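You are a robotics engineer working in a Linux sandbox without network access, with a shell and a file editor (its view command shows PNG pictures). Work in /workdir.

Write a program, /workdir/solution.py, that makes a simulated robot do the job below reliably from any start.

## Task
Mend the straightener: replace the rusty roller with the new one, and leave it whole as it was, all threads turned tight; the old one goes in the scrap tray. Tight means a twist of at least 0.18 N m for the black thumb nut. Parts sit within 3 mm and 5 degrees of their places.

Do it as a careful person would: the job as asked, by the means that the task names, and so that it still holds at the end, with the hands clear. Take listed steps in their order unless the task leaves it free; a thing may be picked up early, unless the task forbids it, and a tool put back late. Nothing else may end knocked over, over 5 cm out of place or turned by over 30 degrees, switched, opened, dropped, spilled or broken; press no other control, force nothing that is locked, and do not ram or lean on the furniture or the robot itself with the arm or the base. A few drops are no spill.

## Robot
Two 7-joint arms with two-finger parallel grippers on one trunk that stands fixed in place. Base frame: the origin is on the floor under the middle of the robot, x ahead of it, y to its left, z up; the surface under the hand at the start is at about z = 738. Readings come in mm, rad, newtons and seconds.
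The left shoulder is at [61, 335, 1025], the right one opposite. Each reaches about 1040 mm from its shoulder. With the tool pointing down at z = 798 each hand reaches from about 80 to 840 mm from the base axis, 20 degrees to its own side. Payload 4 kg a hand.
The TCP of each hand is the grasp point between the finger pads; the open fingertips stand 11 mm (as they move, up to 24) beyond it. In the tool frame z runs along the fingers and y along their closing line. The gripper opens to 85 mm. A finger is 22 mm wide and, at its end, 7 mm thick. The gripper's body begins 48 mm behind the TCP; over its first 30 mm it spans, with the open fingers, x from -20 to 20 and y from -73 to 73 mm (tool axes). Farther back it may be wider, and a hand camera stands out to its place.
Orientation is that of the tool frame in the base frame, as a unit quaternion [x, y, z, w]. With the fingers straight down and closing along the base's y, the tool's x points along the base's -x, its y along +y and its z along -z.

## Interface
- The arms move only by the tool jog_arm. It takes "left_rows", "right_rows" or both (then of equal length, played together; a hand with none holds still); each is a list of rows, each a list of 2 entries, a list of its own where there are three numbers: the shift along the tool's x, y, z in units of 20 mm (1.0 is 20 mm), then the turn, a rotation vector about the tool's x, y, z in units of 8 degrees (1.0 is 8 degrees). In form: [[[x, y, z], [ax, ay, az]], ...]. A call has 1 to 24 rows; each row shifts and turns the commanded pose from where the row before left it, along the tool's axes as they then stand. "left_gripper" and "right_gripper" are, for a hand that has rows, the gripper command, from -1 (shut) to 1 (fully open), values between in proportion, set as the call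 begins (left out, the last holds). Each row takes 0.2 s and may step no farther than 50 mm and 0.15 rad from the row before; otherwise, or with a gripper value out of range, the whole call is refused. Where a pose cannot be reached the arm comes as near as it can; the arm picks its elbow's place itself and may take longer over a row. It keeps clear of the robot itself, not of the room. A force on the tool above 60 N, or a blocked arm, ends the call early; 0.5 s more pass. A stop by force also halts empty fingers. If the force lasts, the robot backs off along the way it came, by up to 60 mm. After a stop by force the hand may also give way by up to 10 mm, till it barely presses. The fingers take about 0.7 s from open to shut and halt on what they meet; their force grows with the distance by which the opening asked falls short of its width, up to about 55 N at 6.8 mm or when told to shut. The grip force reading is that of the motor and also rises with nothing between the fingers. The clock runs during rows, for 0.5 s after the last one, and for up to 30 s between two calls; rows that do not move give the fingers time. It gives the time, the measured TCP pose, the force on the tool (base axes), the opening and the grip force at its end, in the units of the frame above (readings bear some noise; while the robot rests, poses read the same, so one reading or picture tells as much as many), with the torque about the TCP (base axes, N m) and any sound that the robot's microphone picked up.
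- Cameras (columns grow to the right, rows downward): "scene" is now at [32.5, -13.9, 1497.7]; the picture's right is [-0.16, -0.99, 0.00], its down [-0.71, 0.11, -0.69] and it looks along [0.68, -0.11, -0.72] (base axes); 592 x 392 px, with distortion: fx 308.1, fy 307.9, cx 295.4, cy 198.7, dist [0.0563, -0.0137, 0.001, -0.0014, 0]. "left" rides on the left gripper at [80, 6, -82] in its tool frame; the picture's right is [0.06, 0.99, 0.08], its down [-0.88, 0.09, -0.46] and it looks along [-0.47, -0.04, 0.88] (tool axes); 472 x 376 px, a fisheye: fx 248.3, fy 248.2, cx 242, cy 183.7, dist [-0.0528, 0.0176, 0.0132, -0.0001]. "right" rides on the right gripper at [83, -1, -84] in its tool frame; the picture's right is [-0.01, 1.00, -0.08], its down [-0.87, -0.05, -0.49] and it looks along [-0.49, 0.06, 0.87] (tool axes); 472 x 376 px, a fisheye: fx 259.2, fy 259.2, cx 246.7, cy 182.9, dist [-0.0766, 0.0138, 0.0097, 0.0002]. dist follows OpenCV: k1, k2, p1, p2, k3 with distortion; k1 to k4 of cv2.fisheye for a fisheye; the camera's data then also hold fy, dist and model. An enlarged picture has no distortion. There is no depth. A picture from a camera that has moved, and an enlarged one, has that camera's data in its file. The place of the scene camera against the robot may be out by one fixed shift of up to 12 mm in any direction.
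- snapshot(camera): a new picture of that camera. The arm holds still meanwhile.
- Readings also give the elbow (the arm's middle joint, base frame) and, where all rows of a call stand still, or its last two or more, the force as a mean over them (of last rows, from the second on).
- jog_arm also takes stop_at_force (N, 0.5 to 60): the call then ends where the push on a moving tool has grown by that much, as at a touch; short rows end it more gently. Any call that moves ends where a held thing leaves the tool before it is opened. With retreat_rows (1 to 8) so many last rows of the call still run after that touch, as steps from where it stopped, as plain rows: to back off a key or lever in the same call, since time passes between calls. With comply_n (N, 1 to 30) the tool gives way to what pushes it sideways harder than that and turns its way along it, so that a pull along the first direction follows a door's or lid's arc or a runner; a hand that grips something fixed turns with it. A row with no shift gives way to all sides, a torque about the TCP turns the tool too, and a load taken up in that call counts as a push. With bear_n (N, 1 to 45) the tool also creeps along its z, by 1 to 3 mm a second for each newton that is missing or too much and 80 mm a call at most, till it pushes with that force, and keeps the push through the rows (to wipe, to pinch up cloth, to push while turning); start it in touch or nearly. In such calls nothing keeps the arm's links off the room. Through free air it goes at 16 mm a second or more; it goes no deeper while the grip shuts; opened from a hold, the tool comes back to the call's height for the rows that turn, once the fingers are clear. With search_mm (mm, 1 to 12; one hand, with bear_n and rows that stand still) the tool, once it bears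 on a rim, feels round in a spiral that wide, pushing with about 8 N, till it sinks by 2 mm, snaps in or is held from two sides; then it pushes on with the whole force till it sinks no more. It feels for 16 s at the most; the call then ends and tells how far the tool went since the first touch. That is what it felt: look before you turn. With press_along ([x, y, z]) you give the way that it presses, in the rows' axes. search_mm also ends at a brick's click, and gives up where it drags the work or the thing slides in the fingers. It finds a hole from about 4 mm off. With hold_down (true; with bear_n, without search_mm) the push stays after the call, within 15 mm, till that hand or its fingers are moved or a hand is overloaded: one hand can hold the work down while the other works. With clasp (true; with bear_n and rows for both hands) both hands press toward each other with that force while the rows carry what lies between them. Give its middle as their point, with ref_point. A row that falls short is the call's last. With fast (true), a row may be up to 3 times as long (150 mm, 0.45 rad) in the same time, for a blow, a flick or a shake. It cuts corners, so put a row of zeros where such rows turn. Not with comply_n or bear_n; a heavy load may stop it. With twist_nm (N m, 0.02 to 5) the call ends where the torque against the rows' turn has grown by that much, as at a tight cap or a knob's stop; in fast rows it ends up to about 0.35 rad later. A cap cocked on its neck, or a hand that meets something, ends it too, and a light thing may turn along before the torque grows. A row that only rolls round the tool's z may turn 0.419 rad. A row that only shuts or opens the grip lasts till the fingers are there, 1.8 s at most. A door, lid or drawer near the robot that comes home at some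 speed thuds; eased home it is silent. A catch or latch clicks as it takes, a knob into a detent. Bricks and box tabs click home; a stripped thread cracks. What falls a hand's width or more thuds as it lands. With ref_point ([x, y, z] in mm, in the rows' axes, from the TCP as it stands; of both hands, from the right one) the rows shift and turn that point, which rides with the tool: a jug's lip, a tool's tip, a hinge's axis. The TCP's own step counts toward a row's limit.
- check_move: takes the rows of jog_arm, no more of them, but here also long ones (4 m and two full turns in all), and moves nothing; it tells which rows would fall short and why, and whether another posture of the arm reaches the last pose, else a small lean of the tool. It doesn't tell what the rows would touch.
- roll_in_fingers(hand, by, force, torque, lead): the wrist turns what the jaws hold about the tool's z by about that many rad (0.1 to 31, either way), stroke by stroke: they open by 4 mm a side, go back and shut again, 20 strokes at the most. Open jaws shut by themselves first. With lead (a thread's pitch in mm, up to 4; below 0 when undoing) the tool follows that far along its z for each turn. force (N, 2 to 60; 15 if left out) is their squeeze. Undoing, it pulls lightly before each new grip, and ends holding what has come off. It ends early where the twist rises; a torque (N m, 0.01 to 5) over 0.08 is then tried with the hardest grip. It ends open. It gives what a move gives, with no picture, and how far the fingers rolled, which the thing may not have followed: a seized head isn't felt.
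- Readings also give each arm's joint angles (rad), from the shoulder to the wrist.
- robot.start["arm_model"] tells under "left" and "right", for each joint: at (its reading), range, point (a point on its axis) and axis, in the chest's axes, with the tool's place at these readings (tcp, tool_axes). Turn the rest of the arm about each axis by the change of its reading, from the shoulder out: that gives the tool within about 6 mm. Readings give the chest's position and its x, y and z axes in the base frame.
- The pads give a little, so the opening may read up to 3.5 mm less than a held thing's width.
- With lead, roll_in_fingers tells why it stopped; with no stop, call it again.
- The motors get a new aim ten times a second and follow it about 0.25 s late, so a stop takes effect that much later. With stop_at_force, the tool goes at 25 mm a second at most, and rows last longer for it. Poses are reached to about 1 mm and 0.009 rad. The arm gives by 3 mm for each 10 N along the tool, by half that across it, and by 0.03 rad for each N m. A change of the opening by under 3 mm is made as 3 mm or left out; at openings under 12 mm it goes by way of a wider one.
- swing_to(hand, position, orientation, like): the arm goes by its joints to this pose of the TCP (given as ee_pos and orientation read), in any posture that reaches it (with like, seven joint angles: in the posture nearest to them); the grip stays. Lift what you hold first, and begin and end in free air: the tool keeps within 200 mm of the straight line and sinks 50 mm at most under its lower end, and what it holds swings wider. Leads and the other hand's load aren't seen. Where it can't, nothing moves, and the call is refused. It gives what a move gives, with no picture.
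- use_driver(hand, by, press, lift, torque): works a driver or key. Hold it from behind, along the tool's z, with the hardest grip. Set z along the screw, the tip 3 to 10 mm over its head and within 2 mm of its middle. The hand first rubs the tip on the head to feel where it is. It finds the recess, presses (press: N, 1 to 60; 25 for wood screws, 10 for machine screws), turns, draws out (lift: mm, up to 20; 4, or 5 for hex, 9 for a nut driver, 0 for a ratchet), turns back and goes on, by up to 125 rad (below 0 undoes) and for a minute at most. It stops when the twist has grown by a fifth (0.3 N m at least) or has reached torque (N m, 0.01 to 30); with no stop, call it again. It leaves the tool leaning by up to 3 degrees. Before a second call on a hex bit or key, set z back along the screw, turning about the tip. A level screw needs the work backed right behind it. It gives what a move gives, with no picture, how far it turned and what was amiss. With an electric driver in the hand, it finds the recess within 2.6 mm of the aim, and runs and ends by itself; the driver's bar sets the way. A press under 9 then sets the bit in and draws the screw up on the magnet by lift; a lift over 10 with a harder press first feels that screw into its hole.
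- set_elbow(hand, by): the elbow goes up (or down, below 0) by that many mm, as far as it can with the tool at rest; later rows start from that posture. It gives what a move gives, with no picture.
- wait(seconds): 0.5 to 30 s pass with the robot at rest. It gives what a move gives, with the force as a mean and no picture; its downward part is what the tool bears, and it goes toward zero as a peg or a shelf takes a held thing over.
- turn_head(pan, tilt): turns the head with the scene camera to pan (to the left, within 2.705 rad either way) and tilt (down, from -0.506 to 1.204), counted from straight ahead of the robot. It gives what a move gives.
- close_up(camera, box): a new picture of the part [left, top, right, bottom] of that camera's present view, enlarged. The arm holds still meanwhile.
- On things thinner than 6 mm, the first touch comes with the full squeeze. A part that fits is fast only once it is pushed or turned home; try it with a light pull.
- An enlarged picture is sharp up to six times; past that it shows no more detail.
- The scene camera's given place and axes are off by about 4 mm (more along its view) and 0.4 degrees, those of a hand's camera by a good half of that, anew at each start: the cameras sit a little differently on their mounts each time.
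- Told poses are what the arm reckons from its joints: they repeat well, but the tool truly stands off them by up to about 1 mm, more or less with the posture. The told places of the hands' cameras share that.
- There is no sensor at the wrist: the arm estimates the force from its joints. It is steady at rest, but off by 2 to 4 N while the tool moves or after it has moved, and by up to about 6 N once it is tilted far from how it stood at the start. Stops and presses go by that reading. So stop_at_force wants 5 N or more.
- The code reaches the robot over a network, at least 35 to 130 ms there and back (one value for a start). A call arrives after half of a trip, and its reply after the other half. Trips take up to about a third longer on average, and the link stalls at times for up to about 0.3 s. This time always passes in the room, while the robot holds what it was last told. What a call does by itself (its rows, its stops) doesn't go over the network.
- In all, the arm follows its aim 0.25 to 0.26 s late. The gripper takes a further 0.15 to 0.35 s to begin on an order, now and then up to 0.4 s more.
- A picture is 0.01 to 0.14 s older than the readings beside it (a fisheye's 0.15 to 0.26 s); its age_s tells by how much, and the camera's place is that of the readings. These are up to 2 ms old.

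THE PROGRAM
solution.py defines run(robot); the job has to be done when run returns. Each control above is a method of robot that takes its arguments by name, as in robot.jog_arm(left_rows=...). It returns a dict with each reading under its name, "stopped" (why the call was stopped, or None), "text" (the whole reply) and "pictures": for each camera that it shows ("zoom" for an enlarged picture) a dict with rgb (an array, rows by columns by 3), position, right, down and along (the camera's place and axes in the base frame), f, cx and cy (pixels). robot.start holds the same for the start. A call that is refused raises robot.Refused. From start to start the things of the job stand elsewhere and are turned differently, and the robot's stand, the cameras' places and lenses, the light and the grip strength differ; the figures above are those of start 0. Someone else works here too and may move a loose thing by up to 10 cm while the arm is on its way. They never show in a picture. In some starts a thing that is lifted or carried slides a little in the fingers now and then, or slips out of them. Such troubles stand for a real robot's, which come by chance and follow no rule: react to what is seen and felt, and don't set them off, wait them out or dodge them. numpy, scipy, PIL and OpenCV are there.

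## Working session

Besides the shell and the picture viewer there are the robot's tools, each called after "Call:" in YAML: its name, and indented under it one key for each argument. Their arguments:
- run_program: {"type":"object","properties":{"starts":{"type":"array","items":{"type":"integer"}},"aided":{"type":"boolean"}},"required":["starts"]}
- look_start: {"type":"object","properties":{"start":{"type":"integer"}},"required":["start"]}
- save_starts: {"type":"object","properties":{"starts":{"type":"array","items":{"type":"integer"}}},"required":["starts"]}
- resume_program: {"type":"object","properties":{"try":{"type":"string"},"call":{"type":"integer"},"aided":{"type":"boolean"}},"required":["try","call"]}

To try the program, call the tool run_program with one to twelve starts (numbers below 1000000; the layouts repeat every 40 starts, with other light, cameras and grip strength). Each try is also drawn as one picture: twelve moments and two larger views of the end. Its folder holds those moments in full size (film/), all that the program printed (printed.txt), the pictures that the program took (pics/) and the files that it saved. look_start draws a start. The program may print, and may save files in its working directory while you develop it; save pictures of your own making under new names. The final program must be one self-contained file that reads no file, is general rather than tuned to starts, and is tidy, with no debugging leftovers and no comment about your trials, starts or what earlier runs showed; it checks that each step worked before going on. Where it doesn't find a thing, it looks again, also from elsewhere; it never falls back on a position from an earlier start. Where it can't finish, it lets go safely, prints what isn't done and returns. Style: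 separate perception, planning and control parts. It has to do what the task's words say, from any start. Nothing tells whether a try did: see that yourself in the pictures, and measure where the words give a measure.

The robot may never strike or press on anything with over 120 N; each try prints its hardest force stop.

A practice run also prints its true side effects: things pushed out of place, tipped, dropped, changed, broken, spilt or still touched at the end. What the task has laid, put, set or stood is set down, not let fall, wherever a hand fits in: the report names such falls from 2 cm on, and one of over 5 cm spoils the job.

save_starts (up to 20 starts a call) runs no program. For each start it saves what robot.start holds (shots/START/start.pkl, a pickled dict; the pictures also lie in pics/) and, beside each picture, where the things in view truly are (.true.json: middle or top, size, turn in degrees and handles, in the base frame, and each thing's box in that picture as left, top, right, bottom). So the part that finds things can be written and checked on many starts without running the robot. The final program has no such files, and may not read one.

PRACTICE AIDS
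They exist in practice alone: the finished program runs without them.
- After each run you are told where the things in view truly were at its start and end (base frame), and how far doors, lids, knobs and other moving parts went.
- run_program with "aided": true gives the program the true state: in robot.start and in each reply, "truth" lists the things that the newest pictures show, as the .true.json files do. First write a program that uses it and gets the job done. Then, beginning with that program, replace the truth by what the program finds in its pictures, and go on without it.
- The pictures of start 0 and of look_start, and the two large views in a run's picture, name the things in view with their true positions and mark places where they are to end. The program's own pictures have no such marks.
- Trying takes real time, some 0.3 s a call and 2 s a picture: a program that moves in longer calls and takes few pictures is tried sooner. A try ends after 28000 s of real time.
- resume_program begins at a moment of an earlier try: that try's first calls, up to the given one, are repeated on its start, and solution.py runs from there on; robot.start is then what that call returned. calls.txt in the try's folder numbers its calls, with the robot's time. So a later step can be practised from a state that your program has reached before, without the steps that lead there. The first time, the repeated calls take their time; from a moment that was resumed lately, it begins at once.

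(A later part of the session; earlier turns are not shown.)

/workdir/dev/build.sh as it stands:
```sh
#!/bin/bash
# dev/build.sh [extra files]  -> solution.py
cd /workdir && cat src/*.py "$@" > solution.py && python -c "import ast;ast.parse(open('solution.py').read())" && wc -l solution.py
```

```bash
cd /workdir && cat src/d_robot.py
```

```text
# =============================================================================
# Control: arms and cameras
# =============================================================================

STILL = [[0.0, 0.0, 0.0], [0.0, 0.0, 0.0]]
TOUCH = 6.0
PARKED_JOINTS = [-0.14, -0.22, 0.0, 1.99, 0.0, 1.37, 0.14]


def rows_between(poses):
    """The rows of jog_arm that lead through these (pinch, axes) poses."""
    return [[(((q - PINCH * b[:, 2]) - (p - PINCH * a[:, 2])) @ a / 20).tolist(),
             (Rotation.from_matrix(a.T @ b).as_rotvec(degrees=True) / 8).tolist()]
            for (p, a), (q, b) in zip(poses, poses[1:])]


class Arm:
    """Moves one arm to poses in the base frame, keeping track of the pose that it is commanded to."""

    def __init__(self, robot, side):
        self.robot, self.side, self.reply = robot, side, robot.start
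        self.aim_as_measured()

    def reading(self, name):
        return np.array(self.reply[f"{self.side}_{name}"])

    @property
    def axes(self):
        return Rotation.from_quat(self.reading("orientation")).as_matrix()

    @property
    def pinch(self):
        return self.reading("ee_pos") + PINCH * self.axes[:, 2]

    @property
    def heading(self):
        roughly = azimuth(self.side, self.pinch) - SIDES[self.side] * np.degrees(self.reading("joint angles")[6])
        return nearest_turn(bearing(self.axes[:, 1]) + 90, roughly)

    @property
    def is_shut(self):
        return self.reading("grip_width") < 3

    def aim_as_measured(self):
        self.aim, self.aim_axes = self.pinch, self.axes
        self.stance = Stance(self.heading, np.degrees(np.arctan2(self.axes[2, 0], -self.axes[2, 2])))

    def follow_drift(self, only_height):
        """Draw the tracked pose toward the measured one, since rows only tell steps."""
        if only_height:
            self.aim = at_height(self.aim, (self.aim[2] + self.pinch[2]) / 2)
            return
        self.aim = self.aim + 0.3 * (self.pinch - self.aim)
        error = Rotation.from_matrix(self.aim_axes.T @ self.axes).as_rotvec()
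        self.aim_axes = self.aim_axes @ Rotation.from_rotvec(0.15 * error).as_matrix()

    def jog(self, rows, opening=None, **stops):
        orders = {f"{self.side}_rows": rows}
        if opening is not None:
            orders[f"{self.side}_gripper"] = opening / 42.5 - 1
        self.reply = self.robot.jog_arm(**orders, **stops)
        return self.reply["stopped"]

    def rest(self):
        self.reply = self.robot.wait(seconds=0.5)

    def move(self, pinch, stance=None, pace=40.0, roll_pace=22.0, opening=None, **stops):
        """Go straight to a pose, by at most pace mm a row. Returns whether an asked stop ended the move."""
        start, first, last = self.aim, self.stance, stance or self.stance
        way, turn = pinch - start, np.array([last.heading - first.heading, last.lean - first.lean])
        only_rolls = turn[0] != 0 and last.lean == 0 and np.allclose([*self.aim_axes[:2, 2], *way[:2]], 0, atol=1e-6)
        count = int(np.ceil(max(1, np.linalg.norm(way) / pace,
                                np.linalg.norm(turn) / (roll_pace if only_rolls else min(roll_pace, 7.5)))))
        rows = rows_between([(start, self.aim_axes)] + [
            (start + t * way, Stance(first.heading + t * turn[0], first.lean + t * turn[1]).axes)
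            for t in np.arange(1, count + 1) / count])
        stopped = None
        for piece in np.array_split(np.arange(count), -(-count // 24)):
            stopped = stopped or self.jog([rows[i] for i in piece], opening, **stops)
        self.aim, self.aim_axes, self.stance = np.array(pinch, float), last.axes, last
        if stopped and "as much as was asked" in stopped:
            self.aim = start + way * ((self.pinch - start) @ way) / (way @ way)
        elif stopped and "torque grew" in stopped:
            self.aim_as_measured()
        elif stopped or np.linalg.norm(self.pinch - pinch) > 8 or abs(self.axes - last.axes).max() > 0.1:
            self.aim_as_measured()
            raise Trouble(stopped or f"the {self.side} hand did not get to its goal")
        elif not stops:
            self.follow_drift(only_height=only_rolls)
        return bool(stopped)

    def raise_elbow(self):
        """Bring a parked arm into the posture that the plans count on."""
        if abs(self.reading("joint angles") - PARKED_JOINTS).max() > 0.35:
            self.reply = self.robot.swing_to(hand=self.side, position=self.reading("ee_pos").tolist(),
                                             orientation=self.reading("orientation").tolist(), like=PARKED_JOINTS)
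            self.aim_as_measured()

    def feel_to(self, z, force=TOUCH, pace=1.5):
        """Go straight up or down till something is met. Returns whether it was."""
        return self.move(at_height(self.aim, z), pace=pace, stop_at_force=force)

    def comes_up(self):
        """Try with a light pull whether what the fingers hold is loose. If it isn't, ease off again."""
        level, start = self.aim[2], self.pinch[2]
        self.feel_to(level + 6.5, force=TOUCH + 1, pace=2)
        if self.pinch[2] > start + 4:
            return True
        self.feel_to(level, force=30, pace=5)
        return False

    def set_jaws(self, opening):
        if self.jog([STILL], opening):
            self.aim_as_measured()

    def holds(self, width):
        return abs(self.reading("grip_width") + 1 - width) < 3.5

    def holds_anything(self):
        self.set_jaws(0)
        return not self.is_shut

    def loosen_jaws(self):
        self.set_jaws(min(self.reading("grip_width") + 1 + 2 * JAW_GAP, 85))


class HandCamera:
    def __init__(self, arm):
        self.arm = arm
        self.frame = View(arm.robot.start["pictures"][arm.side])
        self.mount = (self.frame.position - arm.pinch) @ arm.axes, arm.axes.T @ self.frame.axes
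        self.error = np.zeros(6)

    def look(self, point, radius):
        arm = self.arm
        arm.rest()
        frame = self.frame.placed(arm.pinch + arm.axes @ self.mount[0], arm.axes @ self.mount[1])
        reply = arm.robot.close_up(camera=arm.side, box=frame.box_round(outline(point, radius)))
        return View(reply["pictures"]["zoom"], arm.axes).corrected(self.error)


# =============================================================================
# Control: what a hand can do
# =============================================================================

NEAR_LOOK, WIDE_LOOK, FAR_LOOK = 200.0, 310.0, 430.0
NUDGES = np.vstack([np.zeros(3), 1.6 * spokes(6), 3.0 * spokes(8)])
TIGHT, TORQUE_NOISE = 0.26, 0.09


@dataclass
class Hold:
    """A part in the fingers: its foot from the pinch and its axis, in tool axes, and its yaw from the heading."""
    part: Part
    offset: np.ndarray
    axis: np.ndarray
    twist: float = 0.0

    @property
    def lean(self):
        """The lean at which the part is most nearly upright."""
        return float(np.clip(np.degrees(np.arctan2(self.axis[0], -self.axis[2])), LEAN_BACK, LEAN_FORTH).round())


class Hand:
    def __init__(self, robot, side):
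        self.side = side
        self.arm = Arm(robot, side)
        self.camera = HandCamera(self.arm)
        self.travel_z = ROUGH_TABLE + 145
        self.hold = self.other = None

    def rise(self):
        if self.arm.aim[2] < self.travel_z - 3:
            self.arm.move(at_height(self.arm.aim, self.travel_z))

    def go_to(self, pinch, stance, opening=None):
        self.other.park()
        self.travel(pinch, stance, opening)

    def travel(self, pinch, stance, opening=None):
        """Go to a pose, or to above it. A hand that leans far is set straight for the way."""
        arm, goal = self.arm, at_height(pinch, max(pinch[2], self.travel_z))
        self.rise()
        if not -10 < arm.stance.lean < 42:
            arm.move(arm.aim, Stance(arm.stance.heading))
        if not -10 < stance.lean < 42:
            arm.move(goal, Stance(stance.heading))
        arm.move(goal, stance, opening=opening)

    def park(self):
        rest = shoulder(self.side) + (215, 30 * SIDES[self.side], 20)
        if np.linalg.norm(self.arm.aim - rest) > 10:
            self.travel(rest, Stance(0))
            with suppress(self.arm.robot.Refused):
                self.arm.raise_elbow()

    def overlook(self, point, radius, distance, turn=0.0, shifts=(0,)):
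        """Views of a place on the bench, from above. There are none where the arm can't get there."""
        views = []
        for pinch, stance in plan_look(self.side, point, distance, self.travel_z, turn, shifts):
            self.go_to(pinch, stance)
            views.append(self.camera.look(point, radius))
        return views

    def inspect(self, shape, place, spread):
        """Where a near look shows an upright part within so many mm of a place, or None."""
        views = self.overlook(place.foot + shape.height * UP, 25 + spread + shape.length / 3, NEAR_LOOK)
        seen = [each for view in views for each in find_part(view, shape, place.foot, spread + 2)]
        return next((each for each in seen if flat_distance(each.foot, place.foot) < spread), None)

    def touch(self, point, stance):
        """Bring the shut fingers down on the surface that lies within 25 mm of this point. Returns its height."""
        self.go_to(point, stance, opening=0)
        self.arm.move(point + (stance.tip_depth + 25) * UP)
        if not self.arm.feel_to(point[2] + stance.tip_depth - 25, pace=2):
            raise Trouble("no surface was felt")
        return self.arm.pinch[2] - stance.tip_depth

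    def drag(self, point, stance, way):
        """Bear on a part's top and draw it along the table."""
        self.touch(point, stance)
        self.arm.move(self.arm.aim + way, pace=2, bear_n=10)
        self.arm.aim_as_measured()
        self.rise()

    def reach_round(self, shape, place, stance):
        """Bring the open fingers down on both sides of a part."""
        arm, pinch = self.arm, stance.pinch_for(shape, place)
        arm.move(pinch + 30 * UP, stance)
        if arm.move(pinch, pace=4, stop_at_force=TOUCH + 2):
            if arm.pinch[2] > pinch[2] + 2.5:
                raise Trouble("the fingers met something on the way down")
            arm.move(arm.aim + UP)

    def close_on(self, part, any_width=False):
        if not (self.arm.holds_anything() and (any_width or self.arm.holds(part.shape.width))):
            raise Trouble(f"the {part.name} is not in the fingers")

    def seen_hold(self):
        """How the held part sits in the fingers now."""
        arm, shape = self.arm, self.hold.part.shape
        view = self.camera.look(self.held_foot() + shape.height * UP, max(shape.width / 2 + 8, 0.4 * shape.length))
        places = find_part(view, shape, self.held_foot(), 7)
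        if not places or not arm.holds(shape.width):
            raise Trouble(f"the {self.hold.part.name} does not sit right in the fingers")
        twist = None if shape.bore else nearest_turn(places[0].yaw - arm.heading, 0, 180)
        return replace(self.hold, offset=(places[0].foot - arm.pinch) @ arm.axes, twist=twist)

    def check_hold(self):
        seen = self.seen_hold()
        if np.linalg.norm(seen.offset - self.hold.offset) > 1.3:
            raise Trouble(f"the {seen.part.name} slid in the fingers")
        self.hold = seen

    def held_foot(self):
        return self.arm.pinch + self.arm.axes @ self.hold.offset

    def take(self, part, place, stance, measure=True):
        """Grip a part and lift it clear, off its pins if it is on its seat."""
        pinch = stance.pinch_for(part.shape, place)
        self.go_to(pinch, stance, stance.opening_for(part.shape, place))
        try:
            self.reach_round(part.shape, place, stance)
            self.close_on(part, any_width=place.tilt > 0)
        except Trouble:
            part.lose(place.foot)
            raise
        self.lift(part, replace(place, foot=place.foot + at_height(self.arm.pinch - pinch, 0)), measure)

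    def lift(self, part, place, measure):
        arm = self.arm
        self.hold = Hold(part, (place.foot - arm.pinch) @ arm.axes, place.axis @ arm.stance.axes)
        if measure:
            self.hold = self.seen_hold()
        if part.place is None:
            if measure:
                part.seat = replace(part.seat, foot=at_height(self.held_foot(), place.foot[2]))
            if arm.feel_to(arm.aim[2] + part.post_top + 4 - place.foot[2], force=25, pace=4):
                raise Trouble(f"the {part.name} does not come off")
        self.rise()

    def carry_over(self, place, stance):
        """Bring the held part over a place. Returns the pinch at which it would stand there."""
        if place.yaw is not None:
            stance = replace(stance, heading=nearest_turn(place.yaw - self.hold.twist, stance.heading, 180))
        pinch = place.foot - stance.axes @ self.hold.offset
        self.go_to(pinch, stance)
        if self.arm.is_shut:
            raise Trouble(f"the {self.hold.part.name} slipped from the fingers")
        return pinch

    def let_go(self, place):
        part, self.hold = self.hold.part, None
        part.place = place
        self.arm.loosen_jaws()
        self.rise()

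    def set_down(self, place, stance):
        """Lower the held part onto a level surface and leave it there. Returns False if something is in the way."""
        arm, pinch = self.arm, self.carry_over(place, stance)
        sag = self.hold.part.shape.sag(stance.axes @ self.hold.axis)
        rest = at_height(pinch, max(pinch[2] + sag, place.foot[2] + stance.tip_depth))
        if arm.move(rest + 8 * UP, pace=5, stop_at_force=2 * TOUCH):
            return False
        if not arm.feel_to(rest[2] - 10):
            raise Trouble("no surface was felt")
        self.let_go(place)
        return True

    def find_post(self, stance, depth):
        """Lower the held part till its seat's pins are this deep in it. Returns the pinch that would seat it."""
        arm, part = self.arm, self.hold.part
        self.carry_over(part.seat, stance)
        self.check_hold()
        pinch = part.seat.foot - arm.stance.axes @ self.hold.offset
        entry = pinch[2] + part.post_top - part.seat.foot[2]
        for nudge in NUDGES:
            arm.move(at_height(pinch + nudge, entry + 4))
            arm.move(at_height(pinch + nudge, entry - 6), pace=1.5, stop_at_force=TOUCH)
            if arm.pinch[2] < entry - depth:
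                return pinch + nudge
            arm.move(at_height(arm.aim, entry + 4))
            self.check_hold()
        raise Trouble(f"the {part.name} does not go on")

    def slip_on(self, stance):
        """Put the held part on its seat."""
        arm, part = self.arm, self.hold.part
        seated = self.find_post(stance, depth=4)[2]
        arm.feel_to(seated + 3, force=15, pace=3)
        arm.feel_to(seated - 4)
        if arm.pinch[2] > seated + 2.5:
            raise Trouble(f"the {part.name} does not go home")
        self.let_go(None)

    def start_nut(self, stance):
        """Press the held nut onto the start of its thread, where it stays by itself."""
        self.find_post(stance, depth=1.0)
        self.arm.feel_to(self.arm.aim[2] - 1, force=20)
        self.hold.part.place = self.hold = None

    def sight_nut(self, nut, ends):
        """The top of a nut on its stud, from a look at each end of the hand's turn."""
        top = nut.seat.foot + nut.shape.height * UP
        sightings = []
        for stance in ends:
            self.go_to(top, stance, opening=nut.shape.width + 2 * JAW_GAP)
            view = self.camera.look(top, 24)
            seen = find_rings(view, nut.shape, top, 8)
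            if not seen:
                nut.lose(nut.seat.foot)
                raise Trouble(f"the {nut.name} is not seen on its stud")
            sightings.append((view, seen[0]))
        return crossing_of_sights(sightings)

    def turn_nut(self, heading, **options):
        """Turn the gripped nut till the hand has this heading, following the thread."""
        arm = self.arm
        lead = THREAD_PITCH * (heading - arm.stance.heading) / 360
        return arm.move(arm.aim + lead * UP, replace(arm.stance, heading=heading), **options)

    def unscrew(self, nut):
        """Turn a nut off its stud and lift it."""
        arm, ends = self.arm, plan_spin(self.side, at_height(nut.seat.foot, self.travel_z))
        nut.seat = Place(at_height(self.sight_nut(nut, ends), nut.seat.foot[2]))
        self.reach_round(nut.shape, nut.seat, ends[1])
        drop, stroke = arm.aim - nut.seat.foot, ends[0].heading - ends[1].heading
        for turned in np.arange(stroke, 10 * 360, stroke):
            self.close_on(nut)
            self.turn_nut(ends[0].heading, twist_nm=1.5)
            level = arm.aim
            if turned > 3 * 360 and arm.comes_up():
                return self.lift(nut, Place(arm.pinch - drop), measure=False)
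            arm.set_jaws(nut.shape.width + 2 * JAW_GAP)
            arm.move(level, ends[1])
        raise Trouble(f"the {nut.name} does not come off")

    def tighten(self, last_heading, idle_torque):
        """Turn on in small steps while the nut resists. Returns its mean twist, and whether that is surely enough."""
        twists = []
        while len(twists) < 6 or np.mean(twists[-6:]) > 0.1 and self.arm.stance.heading > last_heading:
            self.turn_nut(self.arm.stance.heading - 2.5, twist_nm=1.0)
            twists.append(self.arm.reading("torque")[2] - idle_torque)
            recent = twists[-6:]
            if len(recent) > 1 and np.mean(recent) - 3 * TORQUE_NOISE / len(recent) ** 0.5 > TIGHT:
                return np.mean(recent), True
        return np.mean(twists[-6:]), False

    def screw_down(self, nut, ends):
        """Turn the nut between the fingers down till it is tight. Returns the twist that it took."""
        arm, axis = self.arm, self.arm.aim
        lowest = ends[0].pinch_for(nut.shape, nut.seat)[2] - 1
        turned, resists, idle_torques = 0.0, False, [0.0]
        while turned < 10 * 360:
            self.close_on(nut)
            before = arm.stance.heading
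            if resists:
                twist, tight = self.tighten(ends[1].heading, np.mean(idle_torques))
                if tight:
                    arm.set_jaws(nut.shape.width + 2 * JAW_GAP)
                    return twist
                resists = twist > 0.1
            else:
                resists = self.turn_nut(ends[1].heading, roll_pace=14 if turned < 4 * 360 else 7, twist_nm=0.3)
            turned += before - arm.stance.heading
            arm.set_jaws(nut.shape.width + 2 * JAW_GAP)
            arm.move(at_height(axis, max(axis[2] - THREAD_PITCH * turned / 360, lowest)), ends[0])
            idle_torques.append(arm.reading("torque")[2])
        raise Trouble(f"the {nut.name} does not get tight")
```

```bash
cd /workdir && cat src/e_job.py
```

```text
# =============================================================================
# Control: the job
# =============================================================================

ATTEMPTS = 7
SURE = 0.33


class Job:
    def __init__(self, robot):
        self.robot = robot
        self.hands = left, right = [Hand(robot, side) for side in SIDES]
        left.other, right.other = right, left
        self.scene = self.hand = self.bench = None

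    def steps(self):
        return [
            ("find and measure the straightener", self.survey),
            ("find the scrap tray", self.find_tray),
            ("find the new roller", lambda: self.search(self.bench.new)),
            ("take the first thumb nut off", lambda: self.take_off(self.bench.nuts[0])),
            ("take the second thumb nut off", lambda: self.take_off(self.bench.nuts[1])),
            ("take the top plate off", lambda: self.take_off(self.bench.plate)),
            ("find the rusty roller", self.find_rust),
            ("take its spacer off", lambda: self.take_off(self.bench.spacer)),
            ("put the rusty roller in the scrap tray", self.scrap),
            ("put the new roller on", lambda: self.put_on(self.bench.new)),
            ("put the spacer on", lambda: self.put_on(self.bench.spacer)),
            ("put the top plate on", lambda: self.put_on(self.bench.plate)),
            ("screw the first thumb nut tight", lambda: self.screw_on(self.bench.nuts[0])),
            ("screw the second thumb nut tight", lambda: self.screw_on(self.bench.nuts[1])),
        ]

    def attempt(self, name, step):
        for count in range(ATTEMPTS):
            try:
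                if count:
                    self.clear_hands()
                step()
                return True
            except (Trouble, self.robot.Refused) as trouble:
                print(f"While trying to {name}: {trouble}")
        return False

    def clear_hands(self):
        for hand in self.hands:
            if hand.hold:
                self.give_up_hold(hand)
            elif hand.arm.reading("grip_force") > 10:
                hand.arm.loosen_jaws()
        for hand in sorted(self.hands, key=lambda hand: hand.arm.aim[2]):
            hand.park()

    def give_up_hold(self, hand):
        """Lay aside what is still in the fingers; if it is caught or finds no place, lower it where it is."""
        arm, part = hand.arm, hand.hold.part
        if arm.holds_anything() and arm.comes_up() and not arm.feel_to(hand.travel_z + 10, force=20, pace=5):
            with suppress(Trouble, self.robot.Refused):
                self.lay_aside(hand)
        if hand.hold:
            if arm.holds_anything():
                arm.feel_to(self.bench.table_z, pace=3)
            part.lose(at_height(arm.pinch, self.bench.table_z))
            hand.let_go(part.place)

    def hand_near(self, point, favour=100):
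        """The working hand, unless the other's shoulder is nearer by more than this."""
        return min(self.hands, key=lambda hand: flat_distance(point, shoulder(hand.side)) - favour * (hand is self.hand))

    # ---- finding things ----

    def survey(self):
        """Find the straightener, feel its height, and true up the working hand's camera on the plate's holes."""
        self.clear_hands()
        rough = self.find_straightener()
        hand = self.hand = self.hand_near(rough.foot - (0, 40, 0), favour=0)
        hand.camera.error = np.zeros(6)
        view = next(iter(hand.overlook(rough.foot, 110, NEAR_LOOK)), None)
        sightings = [(view, self.plate_holes(view, rough.foot, 45))]
        top = match_pattern(SEATS, sightings[0][1])[0]
        first, last = plan_spin(hand.side, top + 70 * UP)
        middle = replace(first, heading=(first.heading + last.heading) / 2)
        top = view.along_sight(top, hand.touch(top, middle))
        hand.travel_z = top[2] + 45
        hand.rise()
        for stance in (first, middle, last):
            hand.arm.move(top + 45 * UP, stance, opening=85)
            view = hand.camera.look(top, 75)
            sightings.append((view, self.plate_holes(view, top, 15)))
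        hand.camera.error, holes = fit_camera_error(sightings, top[2])
        self.bench = Bench(holes, self.scene)
        for each in self.hands:
            each.travel_z = self.bench.travel_z

    def find_straightener(self):
        for pan in (None, 0.0, -0.6, 0.6):
            if pan is not None:
                self.robot.turn_head(pan=pan, tilt=0.85)
            self.scene = View(self.robot.snapshot(camera="scene")["pictures"]["scene"])
            rough = find_plate_roughly(self.scene, np.array([600, 0, ROUGH_TABLE + PLATE_TOP]), 400)
            if rough:
                return rough
        raise Trouble("the straightener is not seen")

    @staticmethod
    def plate_holes(view, around, spread):
        holes = view and find_plate_holes(view, around, spread)
        if holes is None:
            raise Trouble("the top plate's holes are not seen")
        return holes

    def search_views(self, last, hand=None):
        """Wide looks from above, as (view, point of the table): at the last known place, then all round."""
        bench = self.bench
        for point in ([at_height(last.foot, bench.table_z)] if last else []) + bench.search_points():
            for view in (hand or self.hand_near(point)).overlook(point, SEARCH_SPREAD, FAR_LOOK):
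                yield view, point

    def find_tray(self, hand=None):
        """Find the tray: the first time by the scene camera if it shows it, after that from this hand."""
        bench, last = self.bench, self.bench.tray
        views = hand.overlook(last.foot, 120, WIDE_LOOK) if last else [self.scene]
        first_looks = [(view, last.foot if last else bench.centre) for view in views]
        for view, point in itertools.chain(first_looks, self.search_views(last, hand)):
            tray = find_tray(view, at_height(point, bench.table_z + TRAY_RIM), 450)
            if tray:
                bench.tray, bench.tray_doubt = tray, 20.0 if view is self.scene else 0.0
                return
        raise Trouble("the scrap tray is not seen")

    def may_be(self, part, view, middle):
        """Whether what shows here can be this part rather than one like it."""
        if not part.shape.bore:
            return True
        inner = part.shape.bore / 2 + 0.5
        return (colour_share(view, part.has_colour, middle, inner, inner + 2) > 0.3
                and not self.bench.is_known_ring(view, middle, part))

    def examine(self, part, guess):
        """Look at a point from two sides. Returns (sureness, place) if the part seems to lie there."""
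        bench, shape = self.bench, part.shape
        pair = self.hand_near(guess).overlook(guess, 50 + shape.length / 3, FAR_LOOK, shifts=(-85, 85))
        find = pair and fit_part(pair, shape, guess, bench.table_z)
        if find and bench.can_lie_at(part, find[1]) and any(self.may_be(part, v, find[1].middle(shape)) for v in pair):
            return find
        return None

    def search(self, part):
        """Find a loose part wherever and however it lies, and note its place."""
        finds = []
        for view, point in self.search_views(part.place):
            guesses = spot_part(view, part.shape, point, SEARCH_SPREAD)
            for guess in itertools.islice((each for each in guesses if self.may_be(part, view, each)), 4):
                finds = best_first(filter(None, finds + [self.examine(part, guess)]))
                if finds and finds[0][0] > SURE:
                    break
            if finds:
                part.place, part.lost = finds[0][1], False
                return
        raise Trouble(f"the {part.name} is not seen")

    def confirm(self, part, hand):
        """Whether a near look shows a part upright on the table at its place, which it then makes more exact."""
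        seen = self.bench.is_on_table(part.place) and hand.inspect(part.shape, part.place, 15)
        part.place = seen or part.place
        return bool(seen)

    def locate(self, part, hand):
        """Bring the place of a part that was off its seat up to date."""
        if part.lost and self.hand.inspect(part.shape, part.seat, 3):
            part.place, part.lost = None, False
        elif part.lost or not self.confirm(part, hand):
            self.search(part)
            self.confirm(part, hand)

    def find_rust(self):
        bench, k = self.bench, self.bench.scale
        for turn in (0, 45, -45):
            for view in self.hand.overlook(bench.above(bench.centre, SPACER_FOOT), 85, NEAR_LOOK, turn):
                shares = [colour_share(view, is_brown, bench.above(pin, SPACER_FOOT), 11 * k, 14 * k)
                          for pin in bench.pins]
                if max(shares) > sorted(shares)[-2] + 0.3:
                    bench.note_rust(bench.pins[np.argmax(shares)])
                    return
        raise Trouble("no roller looks rusty")

    # ---- moving things ----

    def stances(self, hand, part, places, grips):
        return plan_carry(hand.side, [self.bench.site(part, place) for place in places], grips, self.bench.travel_z)

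    def level_stances(self, hand, part, places, leans=LEANS):
        return self.stances(hand, part, places, level_grips(part.shape, places, leans))

    def stance_at(self, hand, part, place, leans=LEANS):
        stances = self.level_stances(hand, part, [place], leans)
        if stances is None:
            raise Trouble(f"the fingers find no room for the {part.name}")
        return stances[0]

    def put_at(self, hand, spot, stance):
        if not hand.set_down(spot, stance):
            self.bench.clutter.append(Block(spot.foot + 20 * UP))
            raise Trouble("something is in the way on the table")

    def lay_aside(self, hand):
        part = hand.hold.part
        for spot in self.bench.free_places(part, part.seat.foot, SIDES if part is self.bench.rusty else [hand.side]):
            if stances := self.level_stances(hand, part, [spot], [hand.hold.lean]):
                return self.put_at(hand, spot, stances[0])
        raise Trouble("there is no free place on the table")

    def stand_aside(self, part, suits):
        """Move a part that lies badly to a free place that suits, turning it upright as far as that can be done."""
        bench, hand = self.bench, self.hand_near(part.place.foot)
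        near = min(bench.studs, key=lambda stud: flat_distance(stud, shoulder(hand.side)))
        for share, spot in itertools.product((1, 0.7, 0), filter(suits, bench.free_places(part, near, SIDES))):
            grips = righting_grips(part.place, spot, share) if share else clearing_grips(part.shape, part.place, spot)
            if stances := self.stances(hand, part, [part.place, spot], grips):
                hand.take(part, part.place, stances[0], measure=False)
                return self.put_at(hand, spot, stances[1])
        drag = plan_drag(hand.side, bench.site(part, part.place), bench.travel_z)
        if not drag or part.place.foot[2] > bench.height(ROLLER_FOOT) - 5:
            raise Trouble(f"the fingers can't get at the {part.name}")
        return hand.drag(*drag)

    def make_ready(self, part, hand, goals=(), leans=LEANS):
        """See that a loose part stands where a hand can take it to the goals. Returns the stances for that.

        Returns None for a part that is on its seat, or proves to be.
        """
        def stances_from(place):
            return self.bench.is_on_table(place) and self.level_stances(hand, part, [place, *goals], leans)

        for _ in range(5):
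            if part.place:
                self.locate(part, hand)
            if not part.place:
                return None
            if stances := stances_from(part.place):
                return stances
            self.stand_aside(part, stances_from)
            part.lost = True
        raise Trouble(f"the {part.name} does not stand up")

    def take_off(self, part):
        hand = self.hand
        if self.make_ready(part, hand):
            return
        if part in self.bench.nuts:
            hand.unscrew(part)
        else:
            hand.take(part, part.seat, self.stance_at(hand, part, part.seat))
        self.lay_aside(hand)

    def scrap(self):
        bench, part, hand = self.bench, self.bench.rusty, self.hand
        if part.lost:
            self.locate(part, hand)
        if part.place and bench.is_in_tray(part.place):
            return
        stances = not part.place and self.level_stances(hand, part, [part.seat, bench.tray_floor()], LEANS[:5])
        if not stances:
            self.take_off(part)
            hand = self.hand_near(bench.tray.foot, favour=0)
            stances = self.make_ready(part, hand, [bench.tray_floor()])
        hand.take(part, part.place or part.seat, stances[0], measure=False)
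        self.find_tray(hand)
        if not hand.set_down(bench.tray_floor(), self.stance_at(hand, part, bench.tray_floor(), [hand.hold.lean])):
            raise Trouble("something is in the way at the scrap tray")
        self.find_tray(hand)
        if not bench.is_in_tray(part.place):
            part.lose(part.place.foot)
            raise Trouble("the scrap tray has moved")

    def put_on(self, part):
        hand = self.hand
        stances = self.make_ready(part, hand, [part.seat])
        if stances:
            hand.take(part, part.place, stances[0])
            hand.slip_on(stances[1])
        if not hand.inspect(part.shape, part.seat, 2.5):
            part.lose(part.seat.foot)
            raise Trouble(f"the {part.name} is not seen on its seat")

    def screw_on(self, nut):
        hand = self.hand
        ends = plan_spin(hand.side, at_height(nut.seat.foot, hand.travel_z))
        stances = self.make_ready(nut, hand, leans=[ends[0].lean])
        if stances:
            hand.take(nut, nut.place, stances[0])
            hand.start_nut(ends[0])
        else:
            top = hand.sight_nut(nut, ends[::-1])
            hand.reach_round(nut.shape, Place(top - nut.shape.height * UP), ends[0])
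        twist = hand.screw_down(nut, ends)
        gap = hand.sight_nut(nut, ends)[2] - nut.shape.height - nut.seat.foot[2]
        if gap > 2.5:
            raise Trouble(f"the {nut.name} is tight {gap:.1f} mm above the plate")
        print(f"The {nut.name} is down and tight with {twist:.2f} N m.")


def run(robot):
    job = Job(robot)
    steps = job.steps()
    while steps and job.attempt(*steps[0]):
        steps.pop(0)
    job.attempt("clear the hands", job.clear_hands)
    print("Not done: " + "; ".join(name for name, _ in steps) if steps else "The straightener is mended.")
```

```bash
cd /workdir && cat dev/shim.py dev/chaos.py dev/rec.py && dev/build.sh dev/shim.py dev/chaos.py
```

```text
# ---- development logging ----
import functools, time, pickle
np.set_printoptions(suppress=True, linewidth=220, precision=2)
_depth = [0]
_file = open('log.txt', 'w'); _print = print
def _log(*a): _print(*a, file=_file, flush=True)
def print(*a): _print(*a); _log(*a)
def _fmt(v):
    if isinstance(v, Part): return v.name
    if isinstance(v, Hand): return v.side
    if isinstance(v, View): return 'view'
    if isinstance(v, Shape): return 'plate' if v.length else 'nut' if v.neck_width else 'roller' if v.width/v.bore>3 else 'spacer'
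    if isinstance(v, Stance): return f'S({v.heading:.0f},{v.lean:.0f})'
    if isinstance(v, Place): return f'P({v.foot.round(2)},{v.yaw and round(v.yaw,2)}' + (f',tilt {v.tilt:.0f} to {bearing(v.axis):.0f})' if v.tilt else ')')
    if isinstance(v, Hold): return f'Hold({v.offset.round(2)},{v.twist and round(v.twist,2)})'
    if isinstance(v, (list, tuple)): return '[' + ','.join(_fmt(x) for x in v) + ']'
    if isinstance(v, np.ndarray): return str(v.round(2).tolist())
    if isinstance(v, float): return f'{v:.2f}'
    if callable(v): return ''
    if isinstance(v, Site): return 'site'
    return str(v)
def _wrap(f, name, enter=False):
    @functools.wraps(f)
    def g(*a, **k):
        shown = ' '.join(_fmt(x) for x in a if not isinstance(x, (Job, Bench)))[:150]
        if enter: _log(' ' * _depth[0] + '>', name, shown)
        _depth[0] += 1; t = time.process_time()
        try: r = f(*a, **k)
        finally: _depth[0] -= 1
        if not enter or r is not None: _log(' ' * _depth[0] + '=', name, '' if enter else shown, '->', _fmt(r)[:330], '(%.1fs)' % (time.process_time() - t))
        return r
    return g
for _n in ('find_rings', 'find_part', 'fit_camera_error', 'crossing_of_sights', 'find_tray', 'plan_spin', 'fit_ring', 'fit_plate', 'fit_part', 'plan_drag'):
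    if _n in globals(): globals()[_n] = _wrap(globals()[_n], _n)
for _c in (Hand, Job):
    for _n, _f in list(vars(_c).items()):
        if type(_f).__name__ == 'function' and _n not in ('__init__', 'steps', 'rise', 'go_to', 'held_foot', 'search_views', 'turn_nut', 'close_on', 'travel', 'park', 'stances', 'stance_at', 'may_be', 'hand_near', 'overlook', 'put_at'):
            setattr(_c, _n, _wrap(_f, _n, True))
_judge = judge_ring
def judge_ring(*a):
    r = _judge(*a)
    if a[-1] > 28: _log(' ' * _depth[0] + '= wholeness -> %.2f' % r[1])
    return r
_move = Arm.move
def _logged_move(s, pinch, stance=None, **k):
    try: return _move(s, pinch, stance, **k)
    finally:
        e = Rotation.from_matrix((stance or s.stance).axes.T @ s.axes).as_rotvec(degrees=True)
        _log(' ' * _depth[0] + f'#{s.robot.n} {s.reply["clock"]:.0f}s mv', np.round(pinch, 1), _fmt(s.stance), 'e', (s.pinch - pinch).round(1), e.round(1), 'F', s.reading('ft_force'), 'Tz', s.reading('torque')[2], 'w', s.reading('grip_width'), (s.reply['stopped'] or '')[15:75], s.reading('joint angles').round(1) if not k else '')
Arm.move = _logged_move
_jaws = Arm.set_jaws
def _logged_jaws(s, o):
    t = s.reading('torque')[2]; _jaws(s, o)
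    _log(' ' * _depth[0] + f'#{s.robot.n} {s.reply["clock"]:.0f}s jaws {o:.0f} w', s.reading('grip_width'), s.reading('grip_force'), 'F', s.reading('ft_force'), 'Tz', t, s.reading('torque')[2], s.reply['stopped'] or '')
Arm.set_jaws = _logged_jaws
class _Robot:
    def __init__(s, r): s.r = r; s.start = r.start; s.Refused = r.Refused; s.n = 0; s.seen = set()
    def __getattr__(s, name):
        def call(**k):
            r = getattr(s.r, name)(**k); s.n += 1
            extra = [l for l in r['text'].split('\n') if l and not l.startswith(('left_', 'right_', 'left joints', 'right joints', 'chest', 'head', 'clock'))]
            if name in ('close_up', 'snapshot'):
                new = []
                for t in r.get('truth') or []:
                    key = (t['name'], tuple(t.get('centre', ())), t.get('yaw'), t.get('tilt'))
                    if key not in s.seen and 'centre' in t: s.seen.add(key); new.append(key)
                _log(' ' * _depth[0] + f'#{s.n} pic', k.get('camera'), k.get('box'), 'TRUTH' if new else '', *new)
            elif extra and not extra[-1].startswith('stops so far') and 'was asked' not in ' '.join(extra): _log('   !!', extra)
            return r
        return call
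_run = run
def run(robot):
    _run(_Robot(robot))

# ---- development: provoke drops to practise the recovery ----
_rng = np.random.default_rng()
_dropped = {}
_travel = Hand.travel
def _chaos_travel(s, pinch, stance, opening=None):
    if s.hold and _dropped.get(s.hold.part.name, 0) < 1 and _rng.random() < 0.6 and abs(s.arm.stance.lean) < 25 and flat_distance(pinch, s.arm.aim) > 30:
        _dropped[s.hold.part.name] = 1
        t = _rng.uniform(0, 1); s.rise()
        s.arm.move(at_height(s.arm.aim + t * (pinch - s.arm.aim), s.arm.aim[2]), replace(s.arm.stance, lean=s.arm.stance.lean + _rng.uniform(0, 4 if s.hold.part.shape.length else 12)))
        print(f'CHAOS drop {s.hold.part.name} at {t:.2f}', s.arm.aim.round())
        s.arm.set_jaws(s.hold.part.shape.width + 6); s.arm.set_jaws(0)
        raise Trouble('dropped')
    _travel(s, pinch, stance, opening)
Hand.travel = _chaos_travel
# rec.py RUN : the recovery story
import sys,re,ast
for run in sys.argv[1:]:
    print('==',run); w=[]; last={}; nn=0; part=''
    for l in open(run+'/log.txt'):
        l=l.strip()
        if m:=re.match(r'#(\d+) pic',l): n=m[1]
        if 'TRUTH' in l:
            for t in ast.literal_eval('['+l.split('TRUTH')[1].replace(') (','),(')+']'): last[t[0]]=t[1:]
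        if l.startswith('> search'): part={'nut':'black thumb nut','spacer':'brass spacer','plate':'yellow top plate'}.get(l.split()[-1],'rusty roller' if 'rusty' in l else 'roller'); nn=0
        if l.startswith('= wholeness'): w.append(l.split('-> ')[1][:4])
        if l.startswith('= fit_part'):
            nn+=1
            if nn<5 or 'None (' not in l: print('  #'+n,'fit',nn,l.split('-> ')[1].split(' (')[0],w,'true',last.get(part))
            w=[]
        if l.startswith(('CHAOS','While','TROUBLE','Not done','The str')): print(l[:150])
        if l.startswith('> stand_aside'): sa=2
        if l.startswith(('> take ','> set_down')) and globals().get('sa',0)>0: sa-=1; print('      ',l.split()[1],l.split()[2],l.split()[-1],end='\n' if sa==0 else '')
1768 solution.py
```

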